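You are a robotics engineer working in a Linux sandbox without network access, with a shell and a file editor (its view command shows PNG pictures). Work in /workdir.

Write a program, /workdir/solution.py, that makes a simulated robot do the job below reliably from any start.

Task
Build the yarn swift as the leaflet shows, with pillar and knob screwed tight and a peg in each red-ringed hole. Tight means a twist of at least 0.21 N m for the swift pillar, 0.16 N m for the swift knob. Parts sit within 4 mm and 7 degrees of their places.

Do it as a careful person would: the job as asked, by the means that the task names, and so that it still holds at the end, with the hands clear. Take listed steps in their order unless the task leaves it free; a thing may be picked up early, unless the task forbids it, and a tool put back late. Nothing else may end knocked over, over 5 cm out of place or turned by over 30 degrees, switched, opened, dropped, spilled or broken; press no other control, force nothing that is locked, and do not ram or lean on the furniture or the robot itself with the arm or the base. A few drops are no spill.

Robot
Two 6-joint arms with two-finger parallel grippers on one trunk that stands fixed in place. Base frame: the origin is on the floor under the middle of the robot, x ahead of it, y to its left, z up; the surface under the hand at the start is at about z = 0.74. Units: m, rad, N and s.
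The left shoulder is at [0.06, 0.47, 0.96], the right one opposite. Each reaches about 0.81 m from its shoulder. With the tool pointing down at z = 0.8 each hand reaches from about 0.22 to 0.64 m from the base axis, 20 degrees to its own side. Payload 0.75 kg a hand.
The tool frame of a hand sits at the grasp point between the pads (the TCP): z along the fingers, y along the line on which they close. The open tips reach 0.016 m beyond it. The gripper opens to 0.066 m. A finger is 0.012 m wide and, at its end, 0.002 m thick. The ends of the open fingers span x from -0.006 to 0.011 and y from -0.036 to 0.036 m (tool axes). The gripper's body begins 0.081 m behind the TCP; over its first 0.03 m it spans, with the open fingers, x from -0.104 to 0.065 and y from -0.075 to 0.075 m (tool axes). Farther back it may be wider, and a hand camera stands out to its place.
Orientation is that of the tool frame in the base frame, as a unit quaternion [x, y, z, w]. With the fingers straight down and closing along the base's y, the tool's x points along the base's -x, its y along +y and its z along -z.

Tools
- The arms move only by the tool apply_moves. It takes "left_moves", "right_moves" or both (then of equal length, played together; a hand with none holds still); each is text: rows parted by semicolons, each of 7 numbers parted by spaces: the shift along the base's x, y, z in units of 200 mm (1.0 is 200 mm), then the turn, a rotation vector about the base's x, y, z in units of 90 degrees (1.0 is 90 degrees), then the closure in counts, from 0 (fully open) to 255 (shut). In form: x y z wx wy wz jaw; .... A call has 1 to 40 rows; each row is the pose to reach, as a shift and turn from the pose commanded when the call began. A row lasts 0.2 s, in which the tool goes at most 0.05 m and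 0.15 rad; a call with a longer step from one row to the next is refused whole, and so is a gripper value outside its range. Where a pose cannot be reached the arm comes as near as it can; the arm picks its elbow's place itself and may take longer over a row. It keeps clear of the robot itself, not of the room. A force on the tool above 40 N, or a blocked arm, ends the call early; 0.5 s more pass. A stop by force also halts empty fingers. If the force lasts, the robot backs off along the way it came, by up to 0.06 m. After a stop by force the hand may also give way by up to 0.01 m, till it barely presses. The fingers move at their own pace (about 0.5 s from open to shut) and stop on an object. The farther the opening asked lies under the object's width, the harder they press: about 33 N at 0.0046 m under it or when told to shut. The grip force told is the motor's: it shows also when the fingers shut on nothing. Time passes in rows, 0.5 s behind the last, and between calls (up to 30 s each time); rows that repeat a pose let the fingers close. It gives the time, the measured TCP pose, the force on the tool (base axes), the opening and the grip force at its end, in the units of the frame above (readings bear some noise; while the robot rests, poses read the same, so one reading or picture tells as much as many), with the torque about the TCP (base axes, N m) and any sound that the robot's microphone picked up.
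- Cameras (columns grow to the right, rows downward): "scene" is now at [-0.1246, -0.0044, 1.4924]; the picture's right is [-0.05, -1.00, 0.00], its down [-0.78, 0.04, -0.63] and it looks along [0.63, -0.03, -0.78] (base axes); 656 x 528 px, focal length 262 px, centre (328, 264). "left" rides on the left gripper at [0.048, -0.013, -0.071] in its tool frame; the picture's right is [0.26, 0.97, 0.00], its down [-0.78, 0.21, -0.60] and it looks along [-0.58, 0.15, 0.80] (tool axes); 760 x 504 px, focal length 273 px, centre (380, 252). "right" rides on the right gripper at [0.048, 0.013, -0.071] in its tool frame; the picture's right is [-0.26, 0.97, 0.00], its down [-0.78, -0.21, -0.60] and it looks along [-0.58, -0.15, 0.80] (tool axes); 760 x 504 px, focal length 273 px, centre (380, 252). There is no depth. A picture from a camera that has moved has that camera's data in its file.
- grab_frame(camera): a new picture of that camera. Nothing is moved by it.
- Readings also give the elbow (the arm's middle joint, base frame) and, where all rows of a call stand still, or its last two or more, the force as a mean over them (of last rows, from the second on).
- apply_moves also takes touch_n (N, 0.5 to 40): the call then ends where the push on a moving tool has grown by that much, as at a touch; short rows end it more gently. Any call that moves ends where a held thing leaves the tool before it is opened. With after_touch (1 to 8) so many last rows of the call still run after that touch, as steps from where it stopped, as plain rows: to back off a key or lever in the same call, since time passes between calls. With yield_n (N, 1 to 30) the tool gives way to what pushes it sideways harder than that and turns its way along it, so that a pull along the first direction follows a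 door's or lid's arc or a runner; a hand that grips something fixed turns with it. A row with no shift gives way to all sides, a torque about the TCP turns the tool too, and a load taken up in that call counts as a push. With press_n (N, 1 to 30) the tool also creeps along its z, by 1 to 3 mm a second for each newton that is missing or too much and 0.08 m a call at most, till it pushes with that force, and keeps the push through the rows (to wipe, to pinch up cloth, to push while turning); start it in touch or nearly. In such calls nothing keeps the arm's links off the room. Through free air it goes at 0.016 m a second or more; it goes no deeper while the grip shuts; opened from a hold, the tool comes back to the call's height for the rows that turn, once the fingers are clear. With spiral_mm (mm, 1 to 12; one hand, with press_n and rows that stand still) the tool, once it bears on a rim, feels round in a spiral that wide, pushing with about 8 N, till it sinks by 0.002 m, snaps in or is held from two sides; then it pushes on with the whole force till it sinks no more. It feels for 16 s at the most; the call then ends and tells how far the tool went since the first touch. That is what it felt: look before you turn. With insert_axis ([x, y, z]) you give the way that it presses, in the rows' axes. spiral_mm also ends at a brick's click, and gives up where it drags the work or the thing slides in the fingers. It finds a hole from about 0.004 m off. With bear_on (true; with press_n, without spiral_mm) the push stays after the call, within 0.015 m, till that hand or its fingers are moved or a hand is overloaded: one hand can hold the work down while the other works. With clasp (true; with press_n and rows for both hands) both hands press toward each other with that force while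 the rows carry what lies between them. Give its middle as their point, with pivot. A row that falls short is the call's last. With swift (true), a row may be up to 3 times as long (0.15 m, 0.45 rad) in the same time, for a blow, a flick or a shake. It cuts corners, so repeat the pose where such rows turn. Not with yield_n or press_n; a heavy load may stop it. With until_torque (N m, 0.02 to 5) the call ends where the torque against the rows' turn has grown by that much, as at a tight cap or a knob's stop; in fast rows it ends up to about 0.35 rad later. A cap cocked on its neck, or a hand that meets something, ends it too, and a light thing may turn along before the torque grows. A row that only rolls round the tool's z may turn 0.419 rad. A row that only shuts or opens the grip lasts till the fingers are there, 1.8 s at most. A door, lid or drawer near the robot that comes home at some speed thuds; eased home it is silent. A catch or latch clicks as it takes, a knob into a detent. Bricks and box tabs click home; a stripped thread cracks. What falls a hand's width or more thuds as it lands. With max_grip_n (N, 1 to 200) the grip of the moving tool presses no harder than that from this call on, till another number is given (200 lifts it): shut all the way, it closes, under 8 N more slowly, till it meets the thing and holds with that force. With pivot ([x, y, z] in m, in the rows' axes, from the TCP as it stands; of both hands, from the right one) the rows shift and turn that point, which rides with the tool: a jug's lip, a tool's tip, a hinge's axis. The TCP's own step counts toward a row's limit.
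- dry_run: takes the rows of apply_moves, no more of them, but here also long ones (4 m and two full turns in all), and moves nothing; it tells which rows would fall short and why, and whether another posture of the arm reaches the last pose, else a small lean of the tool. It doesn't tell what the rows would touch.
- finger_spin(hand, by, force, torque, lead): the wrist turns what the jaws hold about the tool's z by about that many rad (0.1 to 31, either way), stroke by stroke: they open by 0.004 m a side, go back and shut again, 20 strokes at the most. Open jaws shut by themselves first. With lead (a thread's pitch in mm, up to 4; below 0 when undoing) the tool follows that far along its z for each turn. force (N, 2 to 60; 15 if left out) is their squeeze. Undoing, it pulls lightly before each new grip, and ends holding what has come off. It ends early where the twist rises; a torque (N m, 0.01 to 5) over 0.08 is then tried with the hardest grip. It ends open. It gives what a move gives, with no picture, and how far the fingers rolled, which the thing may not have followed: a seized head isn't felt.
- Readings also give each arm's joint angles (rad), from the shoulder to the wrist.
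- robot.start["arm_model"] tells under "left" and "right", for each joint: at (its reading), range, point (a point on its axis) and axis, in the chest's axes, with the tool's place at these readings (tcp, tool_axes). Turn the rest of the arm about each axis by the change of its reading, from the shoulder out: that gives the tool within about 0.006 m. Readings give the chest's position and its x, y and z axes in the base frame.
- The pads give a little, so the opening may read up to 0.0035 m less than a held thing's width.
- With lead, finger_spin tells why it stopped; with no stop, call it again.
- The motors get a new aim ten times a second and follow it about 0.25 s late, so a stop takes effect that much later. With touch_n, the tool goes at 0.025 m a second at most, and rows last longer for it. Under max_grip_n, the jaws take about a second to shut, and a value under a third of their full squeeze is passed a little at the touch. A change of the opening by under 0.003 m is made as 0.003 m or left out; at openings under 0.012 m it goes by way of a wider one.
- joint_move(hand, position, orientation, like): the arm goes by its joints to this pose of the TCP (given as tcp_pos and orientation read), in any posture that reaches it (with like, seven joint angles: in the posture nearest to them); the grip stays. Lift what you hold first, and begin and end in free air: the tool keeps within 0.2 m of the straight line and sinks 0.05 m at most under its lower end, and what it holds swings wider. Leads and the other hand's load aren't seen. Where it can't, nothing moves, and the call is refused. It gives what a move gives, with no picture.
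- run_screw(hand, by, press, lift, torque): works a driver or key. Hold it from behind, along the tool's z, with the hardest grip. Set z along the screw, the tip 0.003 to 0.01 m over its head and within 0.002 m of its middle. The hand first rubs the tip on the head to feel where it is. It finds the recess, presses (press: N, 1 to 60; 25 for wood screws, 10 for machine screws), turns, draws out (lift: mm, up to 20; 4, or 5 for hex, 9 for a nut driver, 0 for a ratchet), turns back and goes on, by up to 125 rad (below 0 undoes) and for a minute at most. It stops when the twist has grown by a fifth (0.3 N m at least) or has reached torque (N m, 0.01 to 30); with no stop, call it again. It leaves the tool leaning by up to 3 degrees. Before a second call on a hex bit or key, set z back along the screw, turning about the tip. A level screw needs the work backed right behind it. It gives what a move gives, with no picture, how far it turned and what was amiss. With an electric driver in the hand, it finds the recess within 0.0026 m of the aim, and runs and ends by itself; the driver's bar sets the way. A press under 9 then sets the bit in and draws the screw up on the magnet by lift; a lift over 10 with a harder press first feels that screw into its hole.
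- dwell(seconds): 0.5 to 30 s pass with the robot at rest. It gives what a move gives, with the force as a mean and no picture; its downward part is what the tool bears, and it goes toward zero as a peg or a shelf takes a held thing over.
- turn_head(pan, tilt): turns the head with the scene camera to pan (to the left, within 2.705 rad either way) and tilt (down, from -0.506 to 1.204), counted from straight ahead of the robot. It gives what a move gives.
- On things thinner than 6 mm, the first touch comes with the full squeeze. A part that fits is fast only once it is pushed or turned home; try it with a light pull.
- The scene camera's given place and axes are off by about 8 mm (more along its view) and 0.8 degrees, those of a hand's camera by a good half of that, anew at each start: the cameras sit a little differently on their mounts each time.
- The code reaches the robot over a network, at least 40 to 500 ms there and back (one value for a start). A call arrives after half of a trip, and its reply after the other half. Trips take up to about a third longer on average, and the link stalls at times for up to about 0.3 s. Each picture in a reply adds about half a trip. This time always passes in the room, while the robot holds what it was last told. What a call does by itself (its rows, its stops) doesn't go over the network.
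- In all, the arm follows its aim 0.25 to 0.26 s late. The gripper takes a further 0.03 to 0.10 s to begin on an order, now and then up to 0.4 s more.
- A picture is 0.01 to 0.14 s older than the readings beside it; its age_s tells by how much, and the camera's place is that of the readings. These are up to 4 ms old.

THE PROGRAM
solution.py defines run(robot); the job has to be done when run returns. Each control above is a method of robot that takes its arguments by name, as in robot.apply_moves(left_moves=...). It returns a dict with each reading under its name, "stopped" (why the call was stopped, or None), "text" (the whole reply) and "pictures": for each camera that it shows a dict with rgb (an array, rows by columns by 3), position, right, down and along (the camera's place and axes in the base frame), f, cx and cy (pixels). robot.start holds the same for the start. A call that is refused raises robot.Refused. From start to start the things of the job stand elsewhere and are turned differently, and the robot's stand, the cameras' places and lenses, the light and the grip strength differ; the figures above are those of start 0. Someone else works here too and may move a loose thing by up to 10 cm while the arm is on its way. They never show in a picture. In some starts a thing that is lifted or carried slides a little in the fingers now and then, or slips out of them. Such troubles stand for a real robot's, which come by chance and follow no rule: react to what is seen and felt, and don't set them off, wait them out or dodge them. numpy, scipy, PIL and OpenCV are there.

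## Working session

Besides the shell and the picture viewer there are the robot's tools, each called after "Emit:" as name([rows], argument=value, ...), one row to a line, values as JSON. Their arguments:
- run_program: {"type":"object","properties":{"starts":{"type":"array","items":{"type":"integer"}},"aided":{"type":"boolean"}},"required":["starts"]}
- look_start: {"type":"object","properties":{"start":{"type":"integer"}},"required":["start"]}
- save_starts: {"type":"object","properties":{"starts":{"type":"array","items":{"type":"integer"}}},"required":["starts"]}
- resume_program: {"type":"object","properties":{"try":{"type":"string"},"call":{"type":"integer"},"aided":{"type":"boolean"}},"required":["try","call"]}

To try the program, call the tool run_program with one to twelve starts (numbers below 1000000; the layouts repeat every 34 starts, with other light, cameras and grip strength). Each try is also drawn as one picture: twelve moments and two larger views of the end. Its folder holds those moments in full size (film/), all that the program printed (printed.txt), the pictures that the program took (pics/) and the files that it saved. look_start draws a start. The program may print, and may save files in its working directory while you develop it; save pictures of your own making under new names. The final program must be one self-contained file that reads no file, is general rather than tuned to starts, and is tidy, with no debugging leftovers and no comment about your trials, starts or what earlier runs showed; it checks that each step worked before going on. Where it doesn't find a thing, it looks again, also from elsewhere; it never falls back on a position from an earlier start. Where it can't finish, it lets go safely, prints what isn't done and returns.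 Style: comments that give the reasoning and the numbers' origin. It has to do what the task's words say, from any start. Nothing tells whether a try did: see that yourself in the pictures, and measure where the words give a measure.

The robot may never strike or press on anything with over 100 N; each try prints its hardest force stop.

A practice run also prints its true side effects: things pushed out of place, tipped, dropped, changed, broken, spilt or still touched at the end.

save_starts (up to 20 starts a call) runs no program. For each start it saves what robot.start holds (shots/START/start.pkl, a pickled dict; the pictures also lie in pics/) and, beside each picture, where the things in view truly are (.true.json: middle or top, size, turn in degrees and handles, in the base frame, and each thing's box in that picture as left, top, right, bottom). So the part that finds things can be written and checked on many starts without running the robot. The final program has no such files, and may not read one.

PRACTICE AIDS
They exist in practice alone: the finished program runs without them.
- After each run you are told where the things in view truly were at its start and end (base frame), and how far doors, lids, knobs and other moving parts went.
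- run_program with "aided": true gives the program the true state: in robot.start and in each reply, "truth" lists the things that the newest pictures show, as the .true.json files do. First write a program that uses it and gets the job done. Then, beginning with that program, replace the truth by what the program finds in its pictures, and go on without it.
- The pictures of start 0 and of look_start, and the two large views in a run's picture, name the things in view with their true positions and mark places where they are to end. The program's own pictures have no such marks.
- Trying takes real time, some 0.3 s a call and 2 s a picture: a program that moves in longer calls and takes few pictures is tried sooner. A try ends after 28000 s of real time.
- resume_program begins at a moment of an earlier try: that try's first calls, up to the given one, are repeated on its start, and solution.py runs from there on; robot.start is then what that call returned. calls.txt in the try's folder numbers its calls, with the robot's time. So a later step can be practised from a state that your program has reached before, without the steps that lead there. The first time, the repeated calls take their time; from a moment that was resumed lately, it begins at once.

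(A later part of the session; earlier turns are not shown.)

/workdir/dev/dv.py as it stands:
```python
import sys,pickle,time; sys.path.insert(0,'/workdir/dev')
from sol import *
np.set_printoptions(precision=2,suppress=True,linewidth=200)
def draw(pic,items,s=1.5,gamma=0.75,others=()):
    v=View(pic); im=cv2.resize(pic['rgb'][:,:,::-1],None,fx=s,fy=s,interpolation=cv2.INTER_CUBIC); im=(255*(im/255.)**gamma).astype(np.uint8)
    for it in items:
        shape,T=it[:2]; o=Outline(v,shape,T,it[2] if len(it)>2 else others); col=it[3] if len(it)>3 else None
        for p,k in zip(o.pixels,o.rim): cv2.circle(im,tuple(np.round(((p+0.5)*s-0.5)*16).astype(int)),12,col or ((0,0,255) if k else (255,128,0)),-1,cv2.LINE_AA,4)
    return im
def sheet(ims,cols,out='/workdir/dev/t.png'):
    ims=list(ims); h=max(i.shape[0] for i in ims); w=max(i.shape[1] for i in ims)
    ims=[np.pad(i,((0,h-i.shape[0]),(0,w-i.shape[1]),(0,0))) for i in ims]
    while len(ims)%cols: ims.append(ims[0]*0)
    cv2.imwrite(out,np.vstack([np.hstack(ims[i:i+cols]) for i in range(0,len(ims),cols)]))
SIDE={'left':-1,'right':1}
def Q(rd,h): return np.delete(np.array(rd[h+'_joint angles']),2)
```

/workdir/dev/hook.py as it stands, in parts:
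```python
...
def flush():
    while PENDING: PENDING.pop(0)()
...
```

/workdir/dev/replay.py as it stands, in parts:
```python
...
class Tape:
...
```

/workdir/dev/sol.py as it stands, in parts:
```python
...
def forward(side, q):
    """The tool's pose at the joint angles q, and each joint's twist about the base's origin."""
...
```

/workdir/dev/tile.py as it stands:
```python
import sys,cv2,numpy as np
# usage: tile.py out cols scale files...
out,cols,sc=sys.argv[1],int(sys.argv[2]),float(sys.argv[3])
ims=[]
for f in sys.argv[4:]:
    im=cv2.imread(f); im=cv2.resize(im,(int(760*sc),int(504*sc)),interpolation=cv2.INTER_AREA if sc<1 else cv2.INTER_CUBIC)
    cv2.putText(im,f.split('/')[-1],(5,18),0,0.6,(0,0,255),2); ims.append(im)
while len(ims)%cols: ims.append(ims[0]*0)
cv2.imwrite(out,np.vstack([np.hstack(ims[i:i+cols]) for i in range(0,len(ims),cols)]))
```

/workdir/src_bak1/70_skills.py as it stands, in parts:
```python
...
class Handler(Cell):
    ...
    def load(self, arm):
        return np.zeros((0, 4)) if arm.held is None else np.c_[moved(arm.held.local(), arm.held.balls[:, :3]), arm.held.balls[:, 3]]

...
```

View /workdir/dev/t.png

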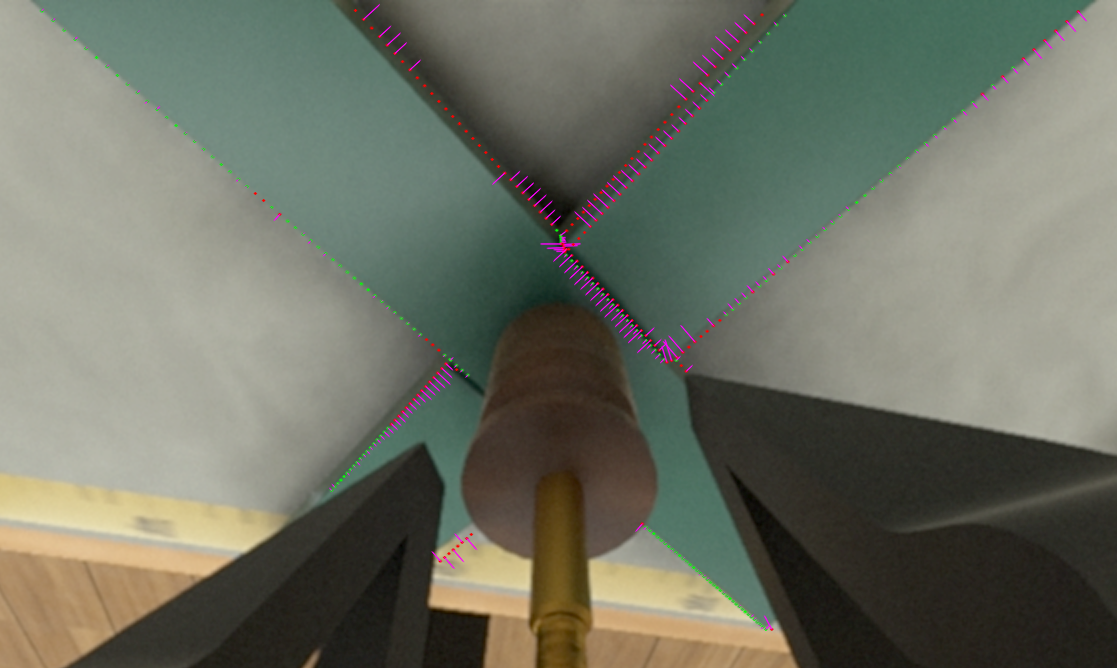

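```bash
cd /workdir; export OMP_NUM_THREADS=1; cat > dev/t35.py <<'EOF'
from replay import *
import shutil
for run in sys.argv[1:]:
    d='/workdir/runs/'+run; robot=Rec(Tape(run,10**6)); os.makedirs('/tmp/rp_'+run,exist_ok=True); os.chdir('/tmp/rp_'+run); t=time.process_time()
    try: sol.run(robot)
    except Stop: pass
    flush(); shutil.move('st',d+'/st'); print('RES',run,robot.n,time.process_time()-t)
EOF
(python3 dev/t35.py 033_start0 033_start6 | grep "RES\|DIV") & (python3 dev/t35.py 033_start4 033_start2 | grep "RES\|DIV"); wait; cut -c1-200 runs/033_start2/log.txt | sed -n '/Done: the feet/,$p' | grep -v "^   look .*H\|>> find" | head -120
```

```text
RES 033_start0 791 67.419486142
RES 033_start6 376 36.551545645000004
RES 033_start4 796 60.120630086
RES 033_start2 1168 45.73178655900001
Done: the feet crossed.
>> clasp #64 t=112 left pillar grip(lean -115 at [ 6.  0. 18.])
   look 68 l pillar 87/78/99 z1.9 d2.3
   look 70 l pillar 82/68/99 z0.7 d0.2
   shut 28.5 miss [-0.8 -0.7 -1.3  1.9  5.5 -2.3]
   look 74 l pillar 97/95/89 z1.0 d0.6
>> put_down #74 t=132 left T[403. 236. 755.] z[0.8 0.7 0. ]
   look 76 l pillar 96/95/90 z0.8 d0.1 | knob 94/93/97 z1.8 d1.8
   look 81 l block 98/93/83 z0.4 d0.3 | pillar 89/75/99 z0.8 d2.1 | knob 100/98/98 z1.0 d0.5
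>> clasp #81 t=144 left pillar grip(lean 55 at [-5.  0. 31.])
   look 85 l block 100/94/95 z0.9 d2.0 | pillar 95/91/99 z0.6 d0.4 | knob 94/93/95 z1.1 d0.5
   look 87 l pillar 94/91/99 z0.9 d0.4 | knob 86/83/87 z1.0 d0.3
   shut 28.5 miss [-1.9  1.1  0.8  0.2  5.7  1.8]
   look 91 l pillar 98/96/91 z0.9 d0.8 | block 100/79/93 z0.2 d0.2 | knob 91/92/91 z0.7 d0.4
>> put_down #91 t=164 left T[297. 137. 740.] z[0. 0. 1.]
   look 94 l block 98/84/96 z1.9 d2.5 | pillar 93/89/73 z0.4 d0.1 | p3 82/81/95 z1.1 d0.7 | p2 90/88/95 z0.3 d0.2 | p1 88/84/92 z0.3 d0.2
   look 99 l block 98/81/98 z1.4 d0.7 | pillar 92/92/87 z1.2 d1.0 | p3 85/92/93 z1.6 d0.7 | p2 95/93/95 z0.6 d0.3 | p1 92/88/97 z0.4 d0.2
>> clasp #99 t=178 right pillar grip(lean 25 at [-1.  0. 33.])
   look 106 r block 99/96/99 z1.4 d1.3 | pillar 92/89/96 z2.0 d1.2 | p3 100/97/78 z1.5 d0.4 | p4 100/98/94 z0.5 d0.2 | knob 97/90/99 z0.8 d0.3
   look 108 r block 100/93/99 z1.4 d0.6 | pillar 94/91/91 z1.2 d0.4 | p3 100/95/72 z0.9 d0.3 | p4 100/98/89 z0.3 d0.1 | knob 100/90/99 z0.4 d0.1
   shut 28.5 miss [ 0.2 -0.1  1.6 -0.   2.3  1. ]
   look 114 r block 99/96/99 z0.3 d0.2 | pillar 95/93/88 z0.5 d0.4 | p3 100/97/83 z0.6 d0.2 | p4 100/98/96 z0.5 d0.2
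>> insert #114 t=202 right seat(studded foot [ 424. -214.  762.])
   look 117 r foot 85/90/97 z1.4 d0.9 | **cross 99/0/99 z0.6 d0.3 | pillar 94/93/82 z0.5 d0.1 | lower 90/71/96 z0.9 d0.7
   look 119 r foot 90/93/98 z1.0 d0.2 | **cross 100/0/94 z0.3 d0.1 | pillar 93/91/79 z0.3 d0.0 | upper 88/84/56 z0.9 d0.6
   lined up #123 [ 0.  -0.3  0.4 -2.3  1.8 -0.8]
   sunk #125 5.5 F [-1.1, -0.7, 1.4]
   look 126 r foot 86/90/96 z0.4 d0.3 | **cross 98/0/90 z1.0 d0.4 | pillar 90/89/74 z0.3 d0.0 | lower 87/80/68 z0.7 d0.4 | upper 84/78/62 z0.1 d0.0
   look 130 r foot 93/95/95 z1.2 d0.6 | cross 100/91/94 z0.5 d0.2 | lower 98/95/89 z1.6 d0.8 | upper 97/94/78 z0.5 d0.3 | pillar 91/83/82 z1.4 d0.8
   inserted [('cross', np.float64(-21.7)), ('pillar', np.float64(4.4))]
   look 141 r foot 95/92/81 z1.2 d0.8 | cross 97/96/68 z0.4 d0.1 | lower 93/91/89 z0.5 d0.1 | pillar 85/81/81 z0.5 d0.1 | block 94/80/87 z0.7 d0.5 | p1 100/88/77 z0.7 d0.4 | p2 100/93/77 z0.4 d0.1
   regrip #146 right h 4.41 w 30.4 idle 3 yaw 166.7
   stroke False 5 9 11 10
   look 159 r **foot 63/46/83 z2.5 d3.5 | cross 98/96/63 z1.2 d2.6 | lower 100/95/86 z0.9 d0.9 | pillar 87/86/78 z1.0 d0.5 | block 100/93/85 z0.6 d0.5
   regrip #161 right h 3.48 w 30.4 idle 5 yaw 166.0
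   stroke False 8 11 15 7
   look 174 r **foot 59/37/87 z3.3 d6.0 | cross 94/90/71 z2.1 d4.0 | lower 100/95/86 z1.3 d1.3 | pillar 90/88/73 z0.9 d0.5 | block 91/69/84 z0.5 d0.2
   regrip #179 right h 2.69 w 30.7 idle 3 yaw 164.4
   stroke False 12 8 13 12
   look 192 r foot 83/56/74 z3.1 d5.1 | cross 99/97/61 z1.3 d0.4 | lower 98/95/86 z1.0 d0.8 | pillar 90/88/75 z1.2 d0.6 | block 100/95/87 z1.0 d0.8
   regrip #196 right h 1.53 w 30.7 idle 6 yaw 163.6
   stroke False 6 11 9 13 8 11 10 9 12 9 13 9 7
   look 218 r **foot 55/35/83 z1.6 d2.7 | cross 97/95/60 z0.3 d0.2 | lower 98/92/85 z0.2 d0.1 | pillar 88/85/83 z0.5 d0.3 | block 100/95/86 z0.3 d0.1
   regrip #220 right h 0.77 w 30.7 idle 8 yaw 162.8
   stroke True 7 12 12 6 4 4 6 11 11 6 21 44
   tighten False 30 29 21 25 20 24 27 32 31 19 23 22
   look 290 r foot 83/72/75 z3.5 d5.3 | cross 96/94/63 z1.4 d0.4 | lower 100/81/82 z0.5 d0.4 | pillar 86/79/77 z1.4 d0.6 | block 93/85/85 z1.3 d0.6
   regrip #295 right h 0.05 w 30.4 idle 6 yaw 157.2
   stroke True 43
   tighten False 24 19 16 10 18 22 20 28 31 31 31 28
   look 354 r **foot 55/33/87 z1.4 d1.9 | **cross 51/37/78 z1.8 d3.1 | lower 90/59/95 z2.3 d2.4 | pillar 89/85/79 z1.0 d1.5 | block 100/96/87 z0.6 d0.6 | p1 100/84/74 z0.3 d0.2 | **foot 58/38/86 z1.2 
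Trouble: the right camera does not show the studded foot where it should be.
>> free_hands #354 t=551 
   look 363 r **foot 70/48/99 z2.9 d1.3 | **?foot 39/8/54 z5.0 d33.0 | lower 94/87/93 z0.8 d0.5 | upper 96/94/86 z0.4 d0.1 | cross 98/96/99 z1.4 d0.2 | block 100/97/99 z1.1 d0.7 | pillar 89/90/97 z1.1
   look 368 l foot 78/82/96 z4.3 d1.7 | **cross 78/34/94 z1.7 d0.2 | lower 93/84/89 z2.2 d0.9 | pillar 87/82/98 z1.4 d0.5 | ring 89/68/100 z2.8 d1.5
   look 380 r **foot 58/36/85 z3.4 d1.8 | **cross 60/44/79 z3.6 d2.5 | lower 92/91/89 z0.3 d0.4 | pillar 87/86/85 z1.5 d0.6 | block 98/94/91 z0.3 d0.2 | p1 100/92/83 z0.5 d0.3 | p2 100/87/59 z0.5 d0.2
Trouble: the right camera does not show the studded foot where it should be.
>> free_hands #380 t=594 
   look 388 r foot 74/52/99 z3.8 d1.4 | **?foot 0/17/46 z2.5 d25.9 | lower 93/88/93 z2.4 d1.2 | upper 97/94/87 z1.3 d0.5 | cross 99/95/98 z3.2 d0.4 | pillar 89/89/97 z0.7 d0.2 | p1 100/96/92 z0.8 d0.2
   look 398 r **foot 63/38/88 z3.4 d2.3 | cross 69/62/79 z1.8 d0.8 | lower 93/91/90 z0.8 d0.3 | pillar 85/84/85 z0.7 d0.2 | block 100/98/91 z0.9 d0.4 | p1 100/93/84 z0.6 d0.3
   regrip #400 right h 0.29 w 30.4 idle 3 9 5 yaw 156.6
   stroke True 35
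   tighten False 26 31 27 25 25 9 3 18 22 27 25 26
   look 459 r foot 73/59/84 z2.7 d3.8 | cross 97/96/68 z4.2 d0.8 | **lower 86/41/94 z1.5 d1.2 | pillar 85/82/81 z1.0 d0.6 | block 100/96/84 z1.0 d0.8 | p1 100/85/70 z0.1 d0.0
   regrip #461 right h 0.37 w 30.7 idle 3 yaw 155.0
   stroke True 44
   tighten False 26 20 22 17 25 19 18 27 23 31 25 23
   look 520 r foot 75/64/77 z2.5 d3.7 | **cross 94/1/72 z0.4 d0.1 | lower 91/61/94 z0.6 d0.5 | pillar 87/85/80 z1.6 d0.8 | block 98/95/86 z0.5 d0.6 | p1 100/86/69 z0.3 d0.1
   regrip #524 right h 0.17 w 30.4 idle 3 yaw 144.1
   stroke True 42
   tighten False 19 24 24 10 18 16 13 19 23 28 32 28
   look 583 r foot 73/55/76 z2.8 d4.8 | **cross 98/5/73 z0.3 d0.1 | lower 100/57/92 z0.9 d0.8 | pillar 88/88/82 z2.1 d1.1 | block 98/94/84 z0.7 d0.8 | p1 100/81/53 z0.3 d0.1
   regrip #586 right h 0.23 w 30.7 idle 7 yaw 142.5
   stroke True 34
   tighten False 9 18 15 15 21 24 25 27 21 31 19 16
   look 645 r **foot 60/43/85 z2.6 d4.4 | **cross 71/36/98 z1.7 d2.5 | **lower 91/47/93 z0.2 d0.2 | pillar 90/88/77 z1.6 d2.9 | block 100/95/88 z0.5 d0.6 | p1 100/85/75 z0.2 d0.1 | **foot 64/46/85 z2.
Trouble: the right camera does not show the studded foot where it should be.
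>> free_hands #645 t=954 
   look 654 r foot 88/68/95 z1.5 d2.3 | lower 93/87/93 z2.6 d4.3 | upper 96/95/85 z0.9 d1.8 | cross 99/92/98 z4.0 d0.5 | pillar 85/81/95 z0.7 d0.3 | p1 100/94/85 z0.6 d2.3 | ring 93/86/64 z0.3 d1.1
   look 657 r lower 94/82/81 z0.8 d1.0 | upper 100/98/97 z1.2 d0.4 | foot 99/98/97 z2.6 d1.2 | cross 99/97/99 z1.3 d0.4 | pillar 96/94/92 z0.2 d0.1
   look 660 r upper 97/95/87 z1.7 d2.2 | lower 98/98/89 z0.4 d0.2
   look 665 l block 96/96/98 z1.0 d13.6 | p4 100/89/95 z1.1 d0.5 | p3 100/97/96 z1.2 d0.4 | p2 100/98/90 z0.7 d0.3 | p1 98/96/94 z1.2 d0.5 | ring 89/83/65 z0.3 d0.5
   look 668 l knob 100/97/99 z1.2 d1.7 | block 97/94/99 z1.1 d1.3 | p4 100/85/95 z1.0 d0.4
   look 673 r ring 94/90/73 z0.5 d0.8 | foot 100/97/100 z1.1 d1.0 | cross 100/98/99 z0.4 d0.1 | block 99/94/99 z0.8 d0.7 | p3 100/93/98 z1.7 d0.7 | p4 95/95/92 z0.9 d0.3
   look 683 r foot 66/60/89 z2.0 d1.9 | **cross 88/1/88 z0.7 d0.2 | lower 97/93/90 z1.3 d0.6 | pillar 92/90/83 z2.4 d0.9 | block 97/93/91 z2.6 d1.7 | p1 100/94/81 z1.6 d0.7
   regrip #687 right h 0.30 w 30.4 idle 7 6 yaw 131.2
   stroke True 40
   tighten True 30 37 28 20 26 18 24 29 33 28 34 15
   look 742 r lower 98/97/82 z0.8 d0.5 | **foot 67/47/92 z3.0 d4.5 | **cross 66/47/92 z2.8 d4.3 | pillar 88/82/80 z2.6 d4.2 | block 100/52/72 z0.5 d0.5 | ring 91/87/66 z1.0 d0.8 | **foot 69/46/93 z1.7
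Trouble: the right camera does not show the studded foot where it should be.
>> free_hands #742 t=1095 
   look 750 r foot 84/61/97 z0.7 d0.2 | lower 97/94/93 z0.7 d0.3 | cross 98/92/94 z3.7 d0.3 | upper 97/95/90 z0.5 d0.2 | pillar 90/78/94 z0.3 d0.1 | p1 100/95/93 z0.6 d0.4 | p2 100/85/84 z0.5 d0.3 | r
   look 760 r foot 67/60/92 z2.5 d2.3 | cross 92/74/97 z1.2 d0.2 | lower 97/94/90 z1.2 d0.5 | pillar 81/75/86 z1.9 d0.7 | block 98/96/92 z2.5 d1.5 | p1 100/94/74 z1.5 d0.6
   regrip #765 right h 0.26 w 30.7 idle 4 yaw 123.4
   stroke True 40
   tighten False 27 31 25 25 24 11 23 24 27 25 24 19
   look 824 r **foot 75/45/85 z3.4 d3.4 | cross 98/94/98 z2.1 d2.5 | lower 96/70/75 z0.6 d0.6 | pillar 89/87/76 z0.8 d0.5 | block 100/95/93 z0.7 d0.4 | p1 100/87/69 z0.3 d0.1
   regrip #827 right h 0.40 w 30.7 idle 6 yaw 109.2
   stroke True 25
   tighten False 13 21 22 28 29 29 15 21 15 23 20 23
   look 886 r **foot 72/40/84 z2.6 d2.6 | cross 99/94/98 z1.2 d1.6 | **lower 93/11/75 z0.4 d0.3 | pillar 90/86/75 z0.5 d0.3 | block 100/96/93 z0.6 d0.5 | p1 100/88/72 z0.2 d0.1
   regrip #891 right h 0.21 w 30.7 idle 7 yaw 108.3
   stroke True 41
   tighten False 19 12 20 15 21 21 22 22 26 25 27 22
   look 950 r **foot 73/46/75 z4.1 d5.0 | cross 90/82/85 z3.0 d4.9 | **lower 88/0/76 z0.6 d0.5 | pillar 92/85/75 z1.4 d0.6 | block 99/95/95 z1.4 d1.0
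   regrip #952 right h 0.33 w 30.7 idle 3 yaw 99.9
   stroke True 35
   tighten False 11 15 25 18 23 20 18 20 23 26 31 23
   look 1011 r foot 82/51/73 z3.3 d5.6 | **cross 88/0/97 z5.0 d0.7 | **lower 93/11/71 z2.1 d1.5 | pillar 90/86/78 z1.7 d0.9 | block 98/95/95 z2.9 d3.2
   regrip #1013 right h 0.29 w 30.7 idle -4 yaw 96.0
   stroke True 49
   tighten True 13 11 20 24 17 23 26 29 25 29 26 29
   look 1068 r lower 97/95/82 z1.2 d1.3 | foot 75/60/90 z3.7 d5.9 | **cross 85/0/97 z5.2 d1.8 | **pillar 87/86/84 z7.3 d3.7 | ring 94/89/66 z2.3 d1.8 | pillar 91/90/83 z0.9 d3.7
== checkpoint 1068 t=1539
Done: the pillar screwed tight.
>> clasp #1071 t=1544 right bearing ring grip(lean 20 at [-2.  0. 19.])
   look 1074 r block 100/85/88 z0.8 d1.2 | ring 99/98/68 z1.4 d1.0
   look 1076 r **block 85/0/91 z0.8 d0.4 | ring 99/99/67 z1.9 d1.0
   shut 32.0 miss [-1.4 -1.5 -2.5 -5.4  2.6  5.9]
   look 1082 r block 98/88/91 z0.8 d0.5 | ring 98/96/68 z1.6 d1.7
```

```bash
cd /workdir; export OMP_NUM_THREADS=1; cat > dev/t36.py <<'EOF'
from dv import *
run,a,b=sys.argv[1],int(sys.argv[2]),int(sys.argv[3]); h=sys.argv[4] if len(sys.argv)>4 else 'right'
st,log=pickle.load(open('/workdir/runs/%s/rec.pkl'%run,'rb')); line=''
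for n,(name,kw,o) in enumerate(log,1):
    if a<=n<=b and name!='grab_frame':
        q=Q(o,h); tw=-np.array(o[h+'_torque'])@forward(SIDE[h],q)[0][:3,2]
        if name=='dwell': line+=' %3d'%(tw*100)
        else: print(line); line='%d t%.1f q5 %.3f xyz %s F %s w %.1f g %.1f tw %3d |'%(n,o['clock'],q[5],np.round(np.array(o[h+'_tcp_pos'])*1000,1),o[h+'_wrist_force'],o[h+'_width']*1000,o[h+'_grasp_force'],tw*100)
print(line)
EOF
python3 dev/t36.py 033_start2 216 353; python3 dev/t36.py 033_start0 248 288
```

```text
   6  10
219 t370.8 q5 -2.810 xyz [ 417.2 -221.9  818. ] F [-3.9, -3.6, 1.0] w 45.4 g 0.0 tw  -1 |
220 t372.4 q5 -2.808 xyz [ 417.4 -221.8  818. ] F [-2.3, -2.3, 1.6] w 30.7 g 26.3 tw   4 |
221 t373.9 q5 -2.808 xyz [ 417.4 -222.1  817.7] F [2.2, 0.4, 10.7] w 30.7 g 26.0 tw   4 |
222 t375.1 q5 -2.569 xyz [ 417.3 -222.   817.8] F [2.7, 1.2, 7.7] w 30.7 g 26.1 tw   7 |
223 t376.4 q5 -2.325 xyz [ 417.3 -221.9  817.8] F [3.1, 1.5, 6.9] w 30.7 g 25.8 tw  12 |
224 t377.7 q5 -2.072 xyz [ 417.3 -221.7  817.7] F [2.4, 1.4, 8.6] w 30.7 g 26.2 tw  11 |
225 t378.9 q5 -1.827 xyz [ 417.5 -221.6  817.7] F [3.1, 2.1, 8.5] w 30.7 g 25.9 tw   5 |
226 t380.2 q5 -1.566 xyz [ 417.6 -221.5  817.6] F [1.1, 1.6, 7.2] w 30.7 g 26.5 tw   3 |
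227 t381.4 q5 -1.316 xyz [ 417.8 -221.4  817.7] F [1.6, 2.0, 7.1] w 30.7 g 25.5 tw   3 |
228 t382.8 q5 -1.068 xyz [ 418.1 -221.3  817.6] F [2.1, 1.7, 7.9] w 30.7 g 26.1 tw   5 |
229 t384.0 q5 -0.817 xyz [ 418.1 -221.4  817.5] F [1.3, 1.5, 6.4] w 30.7 g 25.8 tw  10 |
230 t385.2 q5 -0.576 xyz [ 418.3 -221.6  817.5] F [1.0, 1.0, 5.6] w 30.7 g 26.6 tw  10 |
231 t386.5 q5 -0.321 xyz [ 418.6 -221.6  817.2] F [2.5, 1.4, 6.8] w 30.7 g 25.6 tw   6 |
232 t387.8 q5 -0.082 xyz [ 418.6 -221.8  817.2] F [1.0, 0.3, 6.3] w 30.7 g 25.9 tw  20 |
233 t389.0 q5 0.169 xyz [ 417.5 -222.4  817.1] F [1.5, 0.3, 7.2] w 30.7 g 26.5 tw  43 |
234 t390.5 q5 0.169 xyz [ 417.6 -222.4  817. ] F [1.3, 2.0, 13.5] w 30.7 g 25.7 tw  -3 |
235 t391.7 q5 0.190 xyz [ 417.5 -222.4  817. ] F [2.2, 0.3, 10.8] w 30.7 g 25.7 tw  39 |  33  30  24
239 t397.0 q5 0.223 xyz [ 417.4 -222.6  816.7] F [1.3, -0.7, 10.6] w 30.4 g 25.7 tw  34 |  31  32  24
243 t402.3 q5 0.269 xyz [ 417.3 -222.6  816.4] F [0.5, 0.3, 10.1] w 30.4 g 26.4 tw  24 |  23  21  18
247 t407.5 q5 0.305 xyz [ 417.3 -222.6  816.1] F [2.2, 1.2, 11.2] w 30.4 g 26.0 tw  30 |  27  25  23
251 t412.8 q5 0.354 xyz [ 416.9 -222.5  815.5] F [0.3, 0.3, 10.6] w 30.7 g 25.7 tw  24 |  21  20  19
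255 t418.1 q5 0.391 xyz [ 416.9 -222.5  815.2] F [-0.3, -0.7, 9.8] w 30.7 g 25.7 tw  32 |  26  25  22
259 t423.4 q5 0.426 xyz [ 416.8 -222.5  815. ] F [-0.1, -1.0, 8.2] w 30.7 g 25.5 tw  31 |  30  26  25
263 t428.6 q5 0.468 xyz [ 416.7 -222.6  815. ] F [0.3, -1.7, 8.6] w 30.7 g 26.3 tw  44 |  35  34  27
267 t433.9 q5 0.503 xyz [ 416.6 -222.6  814.9] F [1.6, 0.9, 9.2] w 30.7 g 25.6 tw  43 |  33  32  26
271 t439.2 q5 0.546 xyz [ 415.  -223.6  812.5] F [1.0, 1.1, 6.0] w 28.8 g 26.1 tw  26 |  21  18  18
275 t444.5 q5 0.586 xyz [ 414.8 -223.7  812.3] F [1.9, 1.0, 5.3] w 28.8 g 25.8 tw  36 |  27  20  20
279 t449.7 q5 0.630 xyz [ 414.6 -223.9  812.2] F [1.0, 1.4, 5.0] w 28.8 g 26.0 tw  35 |  25  24  16
283 t455.2 q5 0.625 xyz [ 414.6 -224.2  812.2] F [-0.5, 0.5, 0.7] w 28.8 g 25.7 tw  -8 |
284 t456.9 q5 0.625 xyz [ 415.  -223.6  811.9] F [1.8, 1.3, -0.7] w 45.8 g 0.0 tw  -4 |
285 t459.8 q5 -2.892 xyz [ 415.4 -224.8  812.1] F [-0.2, 0.6, -0.8] w 45.8 g 0.0 tw  -7 |
286 t461.1 q5 -2.815 xyz [ 414.9 -224.4  812. ] F [0.0, -0.3, -0.4] w 45.8 g 0.0 tw  10 |   4   6   5
291 t467.6 q5 -2.813 xyz [ 413.1 -225.2  817.9] F [4.4, 2.3, -1.7] w 45.8 g 0.0 tw  -4 |
292 t469.1 q5 -2.813 xyz [ 413.7 -223.7  819.4] F [-1.7, -2.4, -0.3] w 45.8 g 0.1 tw  -7 |
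293 t470.5 q5 -2.819 xyz [ 413.7 -224.9  817.5] F [1.1, 1.9, -0.4] w 45.8 g 0.1 tw  -1 |
294 t472.0 q5 -2.815 xyz [ 412.6 -224.7  818.1] F [-1.0, -1.0, -0.5] w 45.8 g 0.0 tw  -7 |
295 t473.6 q5 -2.815 xyz [ 412.9 -224.5  818.2] F [0.7, 0.2, 0.7] w 30.4 g 26.1 tw -11 |
296 t475.1 q5 -2.815 xyz [ 413.  -224.5  818.1] F [0.9, 0.8, 12.3] w 30.4 g 25.2 tw  -2 |
297 t476.3 q5 -2.588 xyz [ 412.1 -224.   817. ] F [0.3, 0.9, 6.7] w 30.7 g 26.2 tw  42 |
298 t477.8 q5 -2.587 xyz [ 412.2 -224.1  816.8] F [-2.1, -0.9, 16.7] w 30.7 g 26.0 tw -11 |
299 t479.0 q5 -2.564 xyz [ 412.1 -223.9  816.5] F [0.7, 0.4, 16.0] w 30.7 g 25.8 tw  29 |  27  24  20
303 t484.3 q5 -2.529 xyz [ 412.  -223.8  815.8] F [1.9, 0.6, 15.9] w 30.4 g 26.3 tw  25 |  17  23  18
307 t489.6 q5 -2.478 xyz [ 412.2 -223.6  814.9] F [3.0, 2.8, 13.8] w 30.4 g 25.8 tw  24 |  14  17  15
311 t494.8 q5 -2.436 xyz [ 410.8 -223.9  812.4] F [4.2, 2.6, 9.0] w 28.8 g 25.7 tw  16 |   8  11  10
315 t500.1 q5 -2.405 xyz [ 410.5 -223.9  811.9] F [4.4, 3.0, 11.4] w 28.5 g 25.3 tw  21 |  22  12  17
319 t505.4 q5 -2.372 xyz [ 410.2 -223.9  812. ] F [1.5, 1.1, 10.0] w 28.5 g 26.4 tw  24 |  24  20  21
323 t510.6 q5 -2.325 xyz [ 409.5 -223.6  811.8] F [2.5, 2.2, 8.5] w 28.5 g 26.0 tw  30 |  21  20  17
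327 t515.9 q5 -2.288 xyz [ 409.2 -223.5  811.7] F [2.1, 0.9, 11.6] w 28.5 g 25.6 tw  34 |  33  29  21
331 t521.2 q5 -2.255 xyz [ 408.9 -223.3  812.1] F [0.7, 1.8, 10.2] w 28.5 g 25.5 tw  43 |  33  29  29
335 t526.4 q5 -2.215 xyz [ 408.6 -223.   812.1] F [1.4, 1.3, 11.7] w 28.5 g 25.9 tw  41 |  35  32  24
339 t531.7 q5 -2.171 xyz [ 407.9 -222.7  811.8] F [1.0, 1.0, 9.0] w 28.5 g 25.8 tw  46 |  33  31  27
343 t537.0 q5 -2.131 xyz [ 407.6 -222.3  811.8] F [0.4, 1.8, 10.1] w 28.8 g 26.1 tw  41 |  31  27  24
347 t542.5 q5 -2.131 xyz [ 407.5 -222.3  811.9] F [1.6, 1.9, -0.3] w 28.8 g 26.0 tw -11 |
348 t544.1 q5 -2.142 xyz [ 407.3 -221.6  811.8] F [0.6, 1.1, -0.6] w 45.8 g 0.1 tw  -1 |
349 t545.6 q5 -2.894 xyz [ 408.1 -222.5  812.1] F [0.3, 1.1, -0.6] w 45.8 g 0.1 tw  -2 |
350 t546.9 q5 -2.805 xyz [ 408.1 -222.   812.1] F [1.4, 0.9, -0.5] w 45.8 g 0.0 tw   4 |   4   4   2

248 t348.6 q5 -1.059 xyz [451.3 -88.5 819.7] F [2.5, 2.4, 8.1] w 30.7 g 33.0 tw   9 |
249 t349.6 q5 -0.805 xyz [451.4 -88.6 819.7] F [1.3, 1.1, 6.6] w 30.7 g 33.5 tw   8 |
250 t350.5 q5 -0.557 xyz [451.4 -88.8 819.6] F [2.3, 1.8, 6.6] w 30.7 g 33.3 tw  14 |
251 t351.6 q5 -0.309 xyz [451.8 -89.1 819.5] F [3.0, 1.8, 7.2] w 30.7 g 33.6 tw   9 |
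252 t352.6 q5 -0.061 xyz [452.3 -89.4 819.4] F [1.2, 0.2, 7.2] w 30.7 g 33.0 tw  27 |
253 t353.8 q5 -0.061 xyz [452.3 -89.4 819.3] F [-1.7, -0.9, 9.7] w 30.7 g 32.7 tw   0 |
254 t354.7 q5 -0.040 xyz [452.4 -89.4 819.3] F [4.1, 2.5, 13.2] w 30.7 g 32.8 tw  31 |  28  23  24
258 t359.0 q5 0.002 xyz [452.4 -89.4 819.2] F [3.0, 3.0, 12.5] w 30.7 g 32.5 tw  40 |  35  27  24
262 t363.1 q5 0.037 xyz [452.2 -89.6 819.1] F [1.7, 1.7, 12.4] w 30.3 g 33.1 tw  40 |  40  33  27
266 t367.3 q5 0.079 xyz [452.3 -89.6 818.9] F [2.5, 1.4, 13.1] w 30.7 g 33.2 tw  36 |  33  29  28
270 t371.4 q5 0.119 xyz [452.1 -89.7 818.8] F [0.8, -1.1, 10.9] w 30.3 g 33.8 tw  45 |  38  28  30
274 t375.6 q5 0.159 xyz [452.  -89.8 818.7] F [-2.5, -2.7, 10.1] w 30.3 g 33.3 tw  50 |  39  36  38
278 t379.8 q5 0.199 xyz [452.  -89.8 818.6] F [1.5, -0.4, 10.9] w 30.3 g 33.3 tw  49 |  46  40  34
282 t383.9 q5 0.237 xyz [452.  -89.8 818.5] F [0.8, -0.4, 11.3] w 30.3 g 33.2 tw  55 |  48  41  38
286 t388.3 q5 0.243 xyz [451.3 -90.4 818.8] F [-3.9, -2.4, 0.6] w 30.3 g 32.9 tw  -7 |
287 t389.7 q5 0.241 xyz [451.8 -90.3 818.7] F [0.9, 2.3, -0.3] w 46.6 g 0.1 tw  -9 |
288 t391.6 q5 0.239 xyz [450.8 -91.6 877.8] F [0.5, 1.2, -2.6] w 46.6 g 0.1 tw  -8 |
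```

```bash
cd /workdir; cut -c1-220 runs/033_start2/log.txt | sed -n '/Done: the pillar/,$p' | head -60; ls runs/033_start2/ov | tail -22 | tr '\n' ' '
```

```text
Done: the pillar screwed tight.
   look 1071 H leaflet 99/97/78 z0.8 d1.5 | foot 97/92/97 z2.8 d2.9 | lower 91/84/80 z0.6 d0.6 | upper 93/89/87 z0.3 d0.5 | block 100/97/98 z0.6 d0.7 | knob 100/95/99 z0.2 d0.2 | ring 81/79/93 z0.2 d0.2
>> clasp #1071 t=1544 right bearing ring grip(lean 20 at [-2.  0. 19.])
   look 1074 r block 100/85/88 z0.8 d1.2 | ring 99/98/68 z1.4 d1.0
   look 1076 r **block 85/0/91 z0.8 d0.4 | ring 99/99/67 z1.9 d1.0
   shut 32.0 miss [-1.4 -1.5 -2.5 -5.4  2.6  5.9]
   look 1082 r block 98/88/91 z0.8 d0.5 | ring 98/96/68 z1.6 d1.7
>> insert #1082 t=1561 right seat(pillar [ 391. -256.  812.])
   look 1085 r foot 88/75/86 z2.3 d2.8 | cross 96/88/86 z0.9 d0.3 | **lower 64/35/85 z0.7 d0.4 | **upper 98/97/79 z5.0 d4.9 | pillar 87/84/86 z1.9 d0.5 | ring 99/98/62 z0.4 d0.0
   look 1087 r foot 86/64/90 z3.1 d1.3 | cross 99/97/88 z2.2 d0.7 | lower 92/88/79 z4.1 d2.8 | upper 96/91/79 z1.2 d0.2 | **pillar 92/87/81 z6.6 d2.0 | ring 98/97/61 z0.3 d0.0
   lined up #1093 [ 0.2  0.1 -0.2 -0.2 -1.  -1.8]
   sunk #1096 38.5 F [-2.7, 1.3, 13.5]
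   sunk #1098 38.6 F [-1.6, 1.6, 16.2]
   sunk #1100 38.6 F [-1.2, 1.9, 15.5]
   sunk #1105 17.8 F [-3.9, -0.2, 13.1]
   look 1106 r foot 96/88/91 z1.5 d0.8 | cross 99/98/91 z2.5 d0.8 | lower 93/86/80 z1.5 d0.7 | upper 97/94/76 z0.6 d0.2 | pillar 78/56/83 z5.0 d1.7 | **ring 18/16/16 z1.8 d0.3 | ring 79/76/60 z2.6 d7.5
   look 1109 r foot 87/67/86 z3.6 d2.3 | cross 94/84/89 z1.2 d0.2 | lower 98/97/86 z4.3 d2.2 | upper 93/87/78 z1.3 d0.5 | pillar 88/84/85 z2.6 d0.8 | ring 63/51/66 z0.9 d0.5
   look 1111 r foot 86/61/90 z1.8 d0.8 | cross 100/97/90 z1.0 d0.3 | lower 96/95/85 z2.7 d1.0 | upper 99/97/75 z1.4 d0.6 | pillar 79/75/73 z0.9 d0.2 | ring 69/57/67 z0.7 d0.3
   lined up #1114 [ 0.3  0.  -0.4  0.1 -0.2  2.9]
   sunk #1117 34.3 F [-1.9, 1.5, 11.1]
   sunk #1119 33.0 F [-2.0, 1.5, 11.6]
   sunk #1123 28.2 F [-2.2, 0.8, 11.0]
   sunk #1125 26.0 F [-2.7, 1.3, 11.5]
   look 1126 r foot 95/88/95 z2.6 d3.3 | **cross 98/95/94 z5.4 d1.7 | lower 80/72/62 z1.7 d0.9 | upper 95/93/77 z0.9 d0.4 | pillar 68/67/58 z3.9 d1.2 | **ring 20/18/14 z0.5 d0.1 | **ring 62/49/17 z2.9 d9.3
   look 1129 r foot 88/76/90 z2.5 d1.4 | cross 93/84/89 z1.2 d0.4 | lower 98/97/84 z3.0 d1.3 | upper 77/78/66 z1.3 d0.5 | pillar 90/84/86 z2.4 d0.7 | **ring 19/21/19 z0.6 d0.1 | ring 65/56/22 z2.9 d8.8
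   look 1131 r foot 81/70/87 z2.5 d1.6 | cross 95/93/82 z1.1 d0.3 | lower 89/82/75 z1.9 d0.7 | upper 99/98/76 z1.3 d0.6 | pillar 76/69/92 z1.0 d0.3 | ring 65/61/42 z1.5 d0.4
   lined up #1137 [ 0.3  0.7  0.7  3.8 -1.8  3. ]
   sunk #1140 30.3 F [-6.5, -4.7, 16.8]
   sunk #1142 30.0 F [-5.3, -4.1, 16.9]
   sunk #1144 29.5 F [-3.6, -1.8, 15.9]
   sunk #1147 22.7 F [-5.5, -3.4, 17.1]
   look 1148 r foot 80/62/86 z2.1 d1.3 | cross 97/95/78 z4.3 d1.3 | lower 84/68/75 z1.0 d0.6 | upper 97/96/77 z0.1 d0.0 | pillar 81/70/88 z4.9 d1.3 | ring 71/67/43 z1.3 d0.3
Trouble: the bearing ring does not go down into its place.
>> free_hands #1149 t=1706 
>> put_away #1152 t=1712 right
Trouble: there is no place to put down the bearing ring.
>> free_hands #1152 t=1712 
>> put_away #1154 t=1715 right
Trouble: there is no place to put down the bearing ring.
>> free_hands #1154 t=1715 
>> put_away #1156 t=1718 right
Trouble: there is no place to put down the bearing ring.
>> free_hands #1156 t=1718 
>> put_away #1158 t=1721 right
Trouble: there is no place to put down the bearing ring.
>> free_hands #1158 t=1721 
>> put_away #1160 t=1724 right
Trouble: there is no place to put down the bearing ring.
>> free_hands #1160 t=1724 
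>> put_away #1162 t=1727 right
Trouble: there is no place to put down the bearing ring.
>> free_hands #1162 t=1727 
>> put_away #1164 t=1730 right
Trouble: there is no place to put down the bearing ring.
== checkpoint 1164 t=1730
>> free_hands #1164 t=1730 
>> put_away #1166 t=1733 right
Trouble: there is no place to put down the bearing ring.
>> free_hands #1166 t=1733 
>> put_away #1168 t=1736 right
385.jpg 388.jpg 398.jpg 459.jpg 520.jpg 583.jpg 645.jpg 651.jpg 654.jpg 657.jpg 660.jpg 665.jpg 668.jpg 673.jpg 683.jpg 742.jpg 747.jpg 750.jpg 760.jpg 824.jpg 886.jpg 950.jpg 
```

```bash
cd /workdir; export OMP_NUM_THREADS=1; R=runs/033_start2/ov; python3 dev/tile.py dev/t.png 2 0.8 $R/1068.jpg $R/1087.jpg $R/1106.jpg $R/1109.jpg $R/1126.jpg $R/1148.jpg
```

```text
(no output)
```

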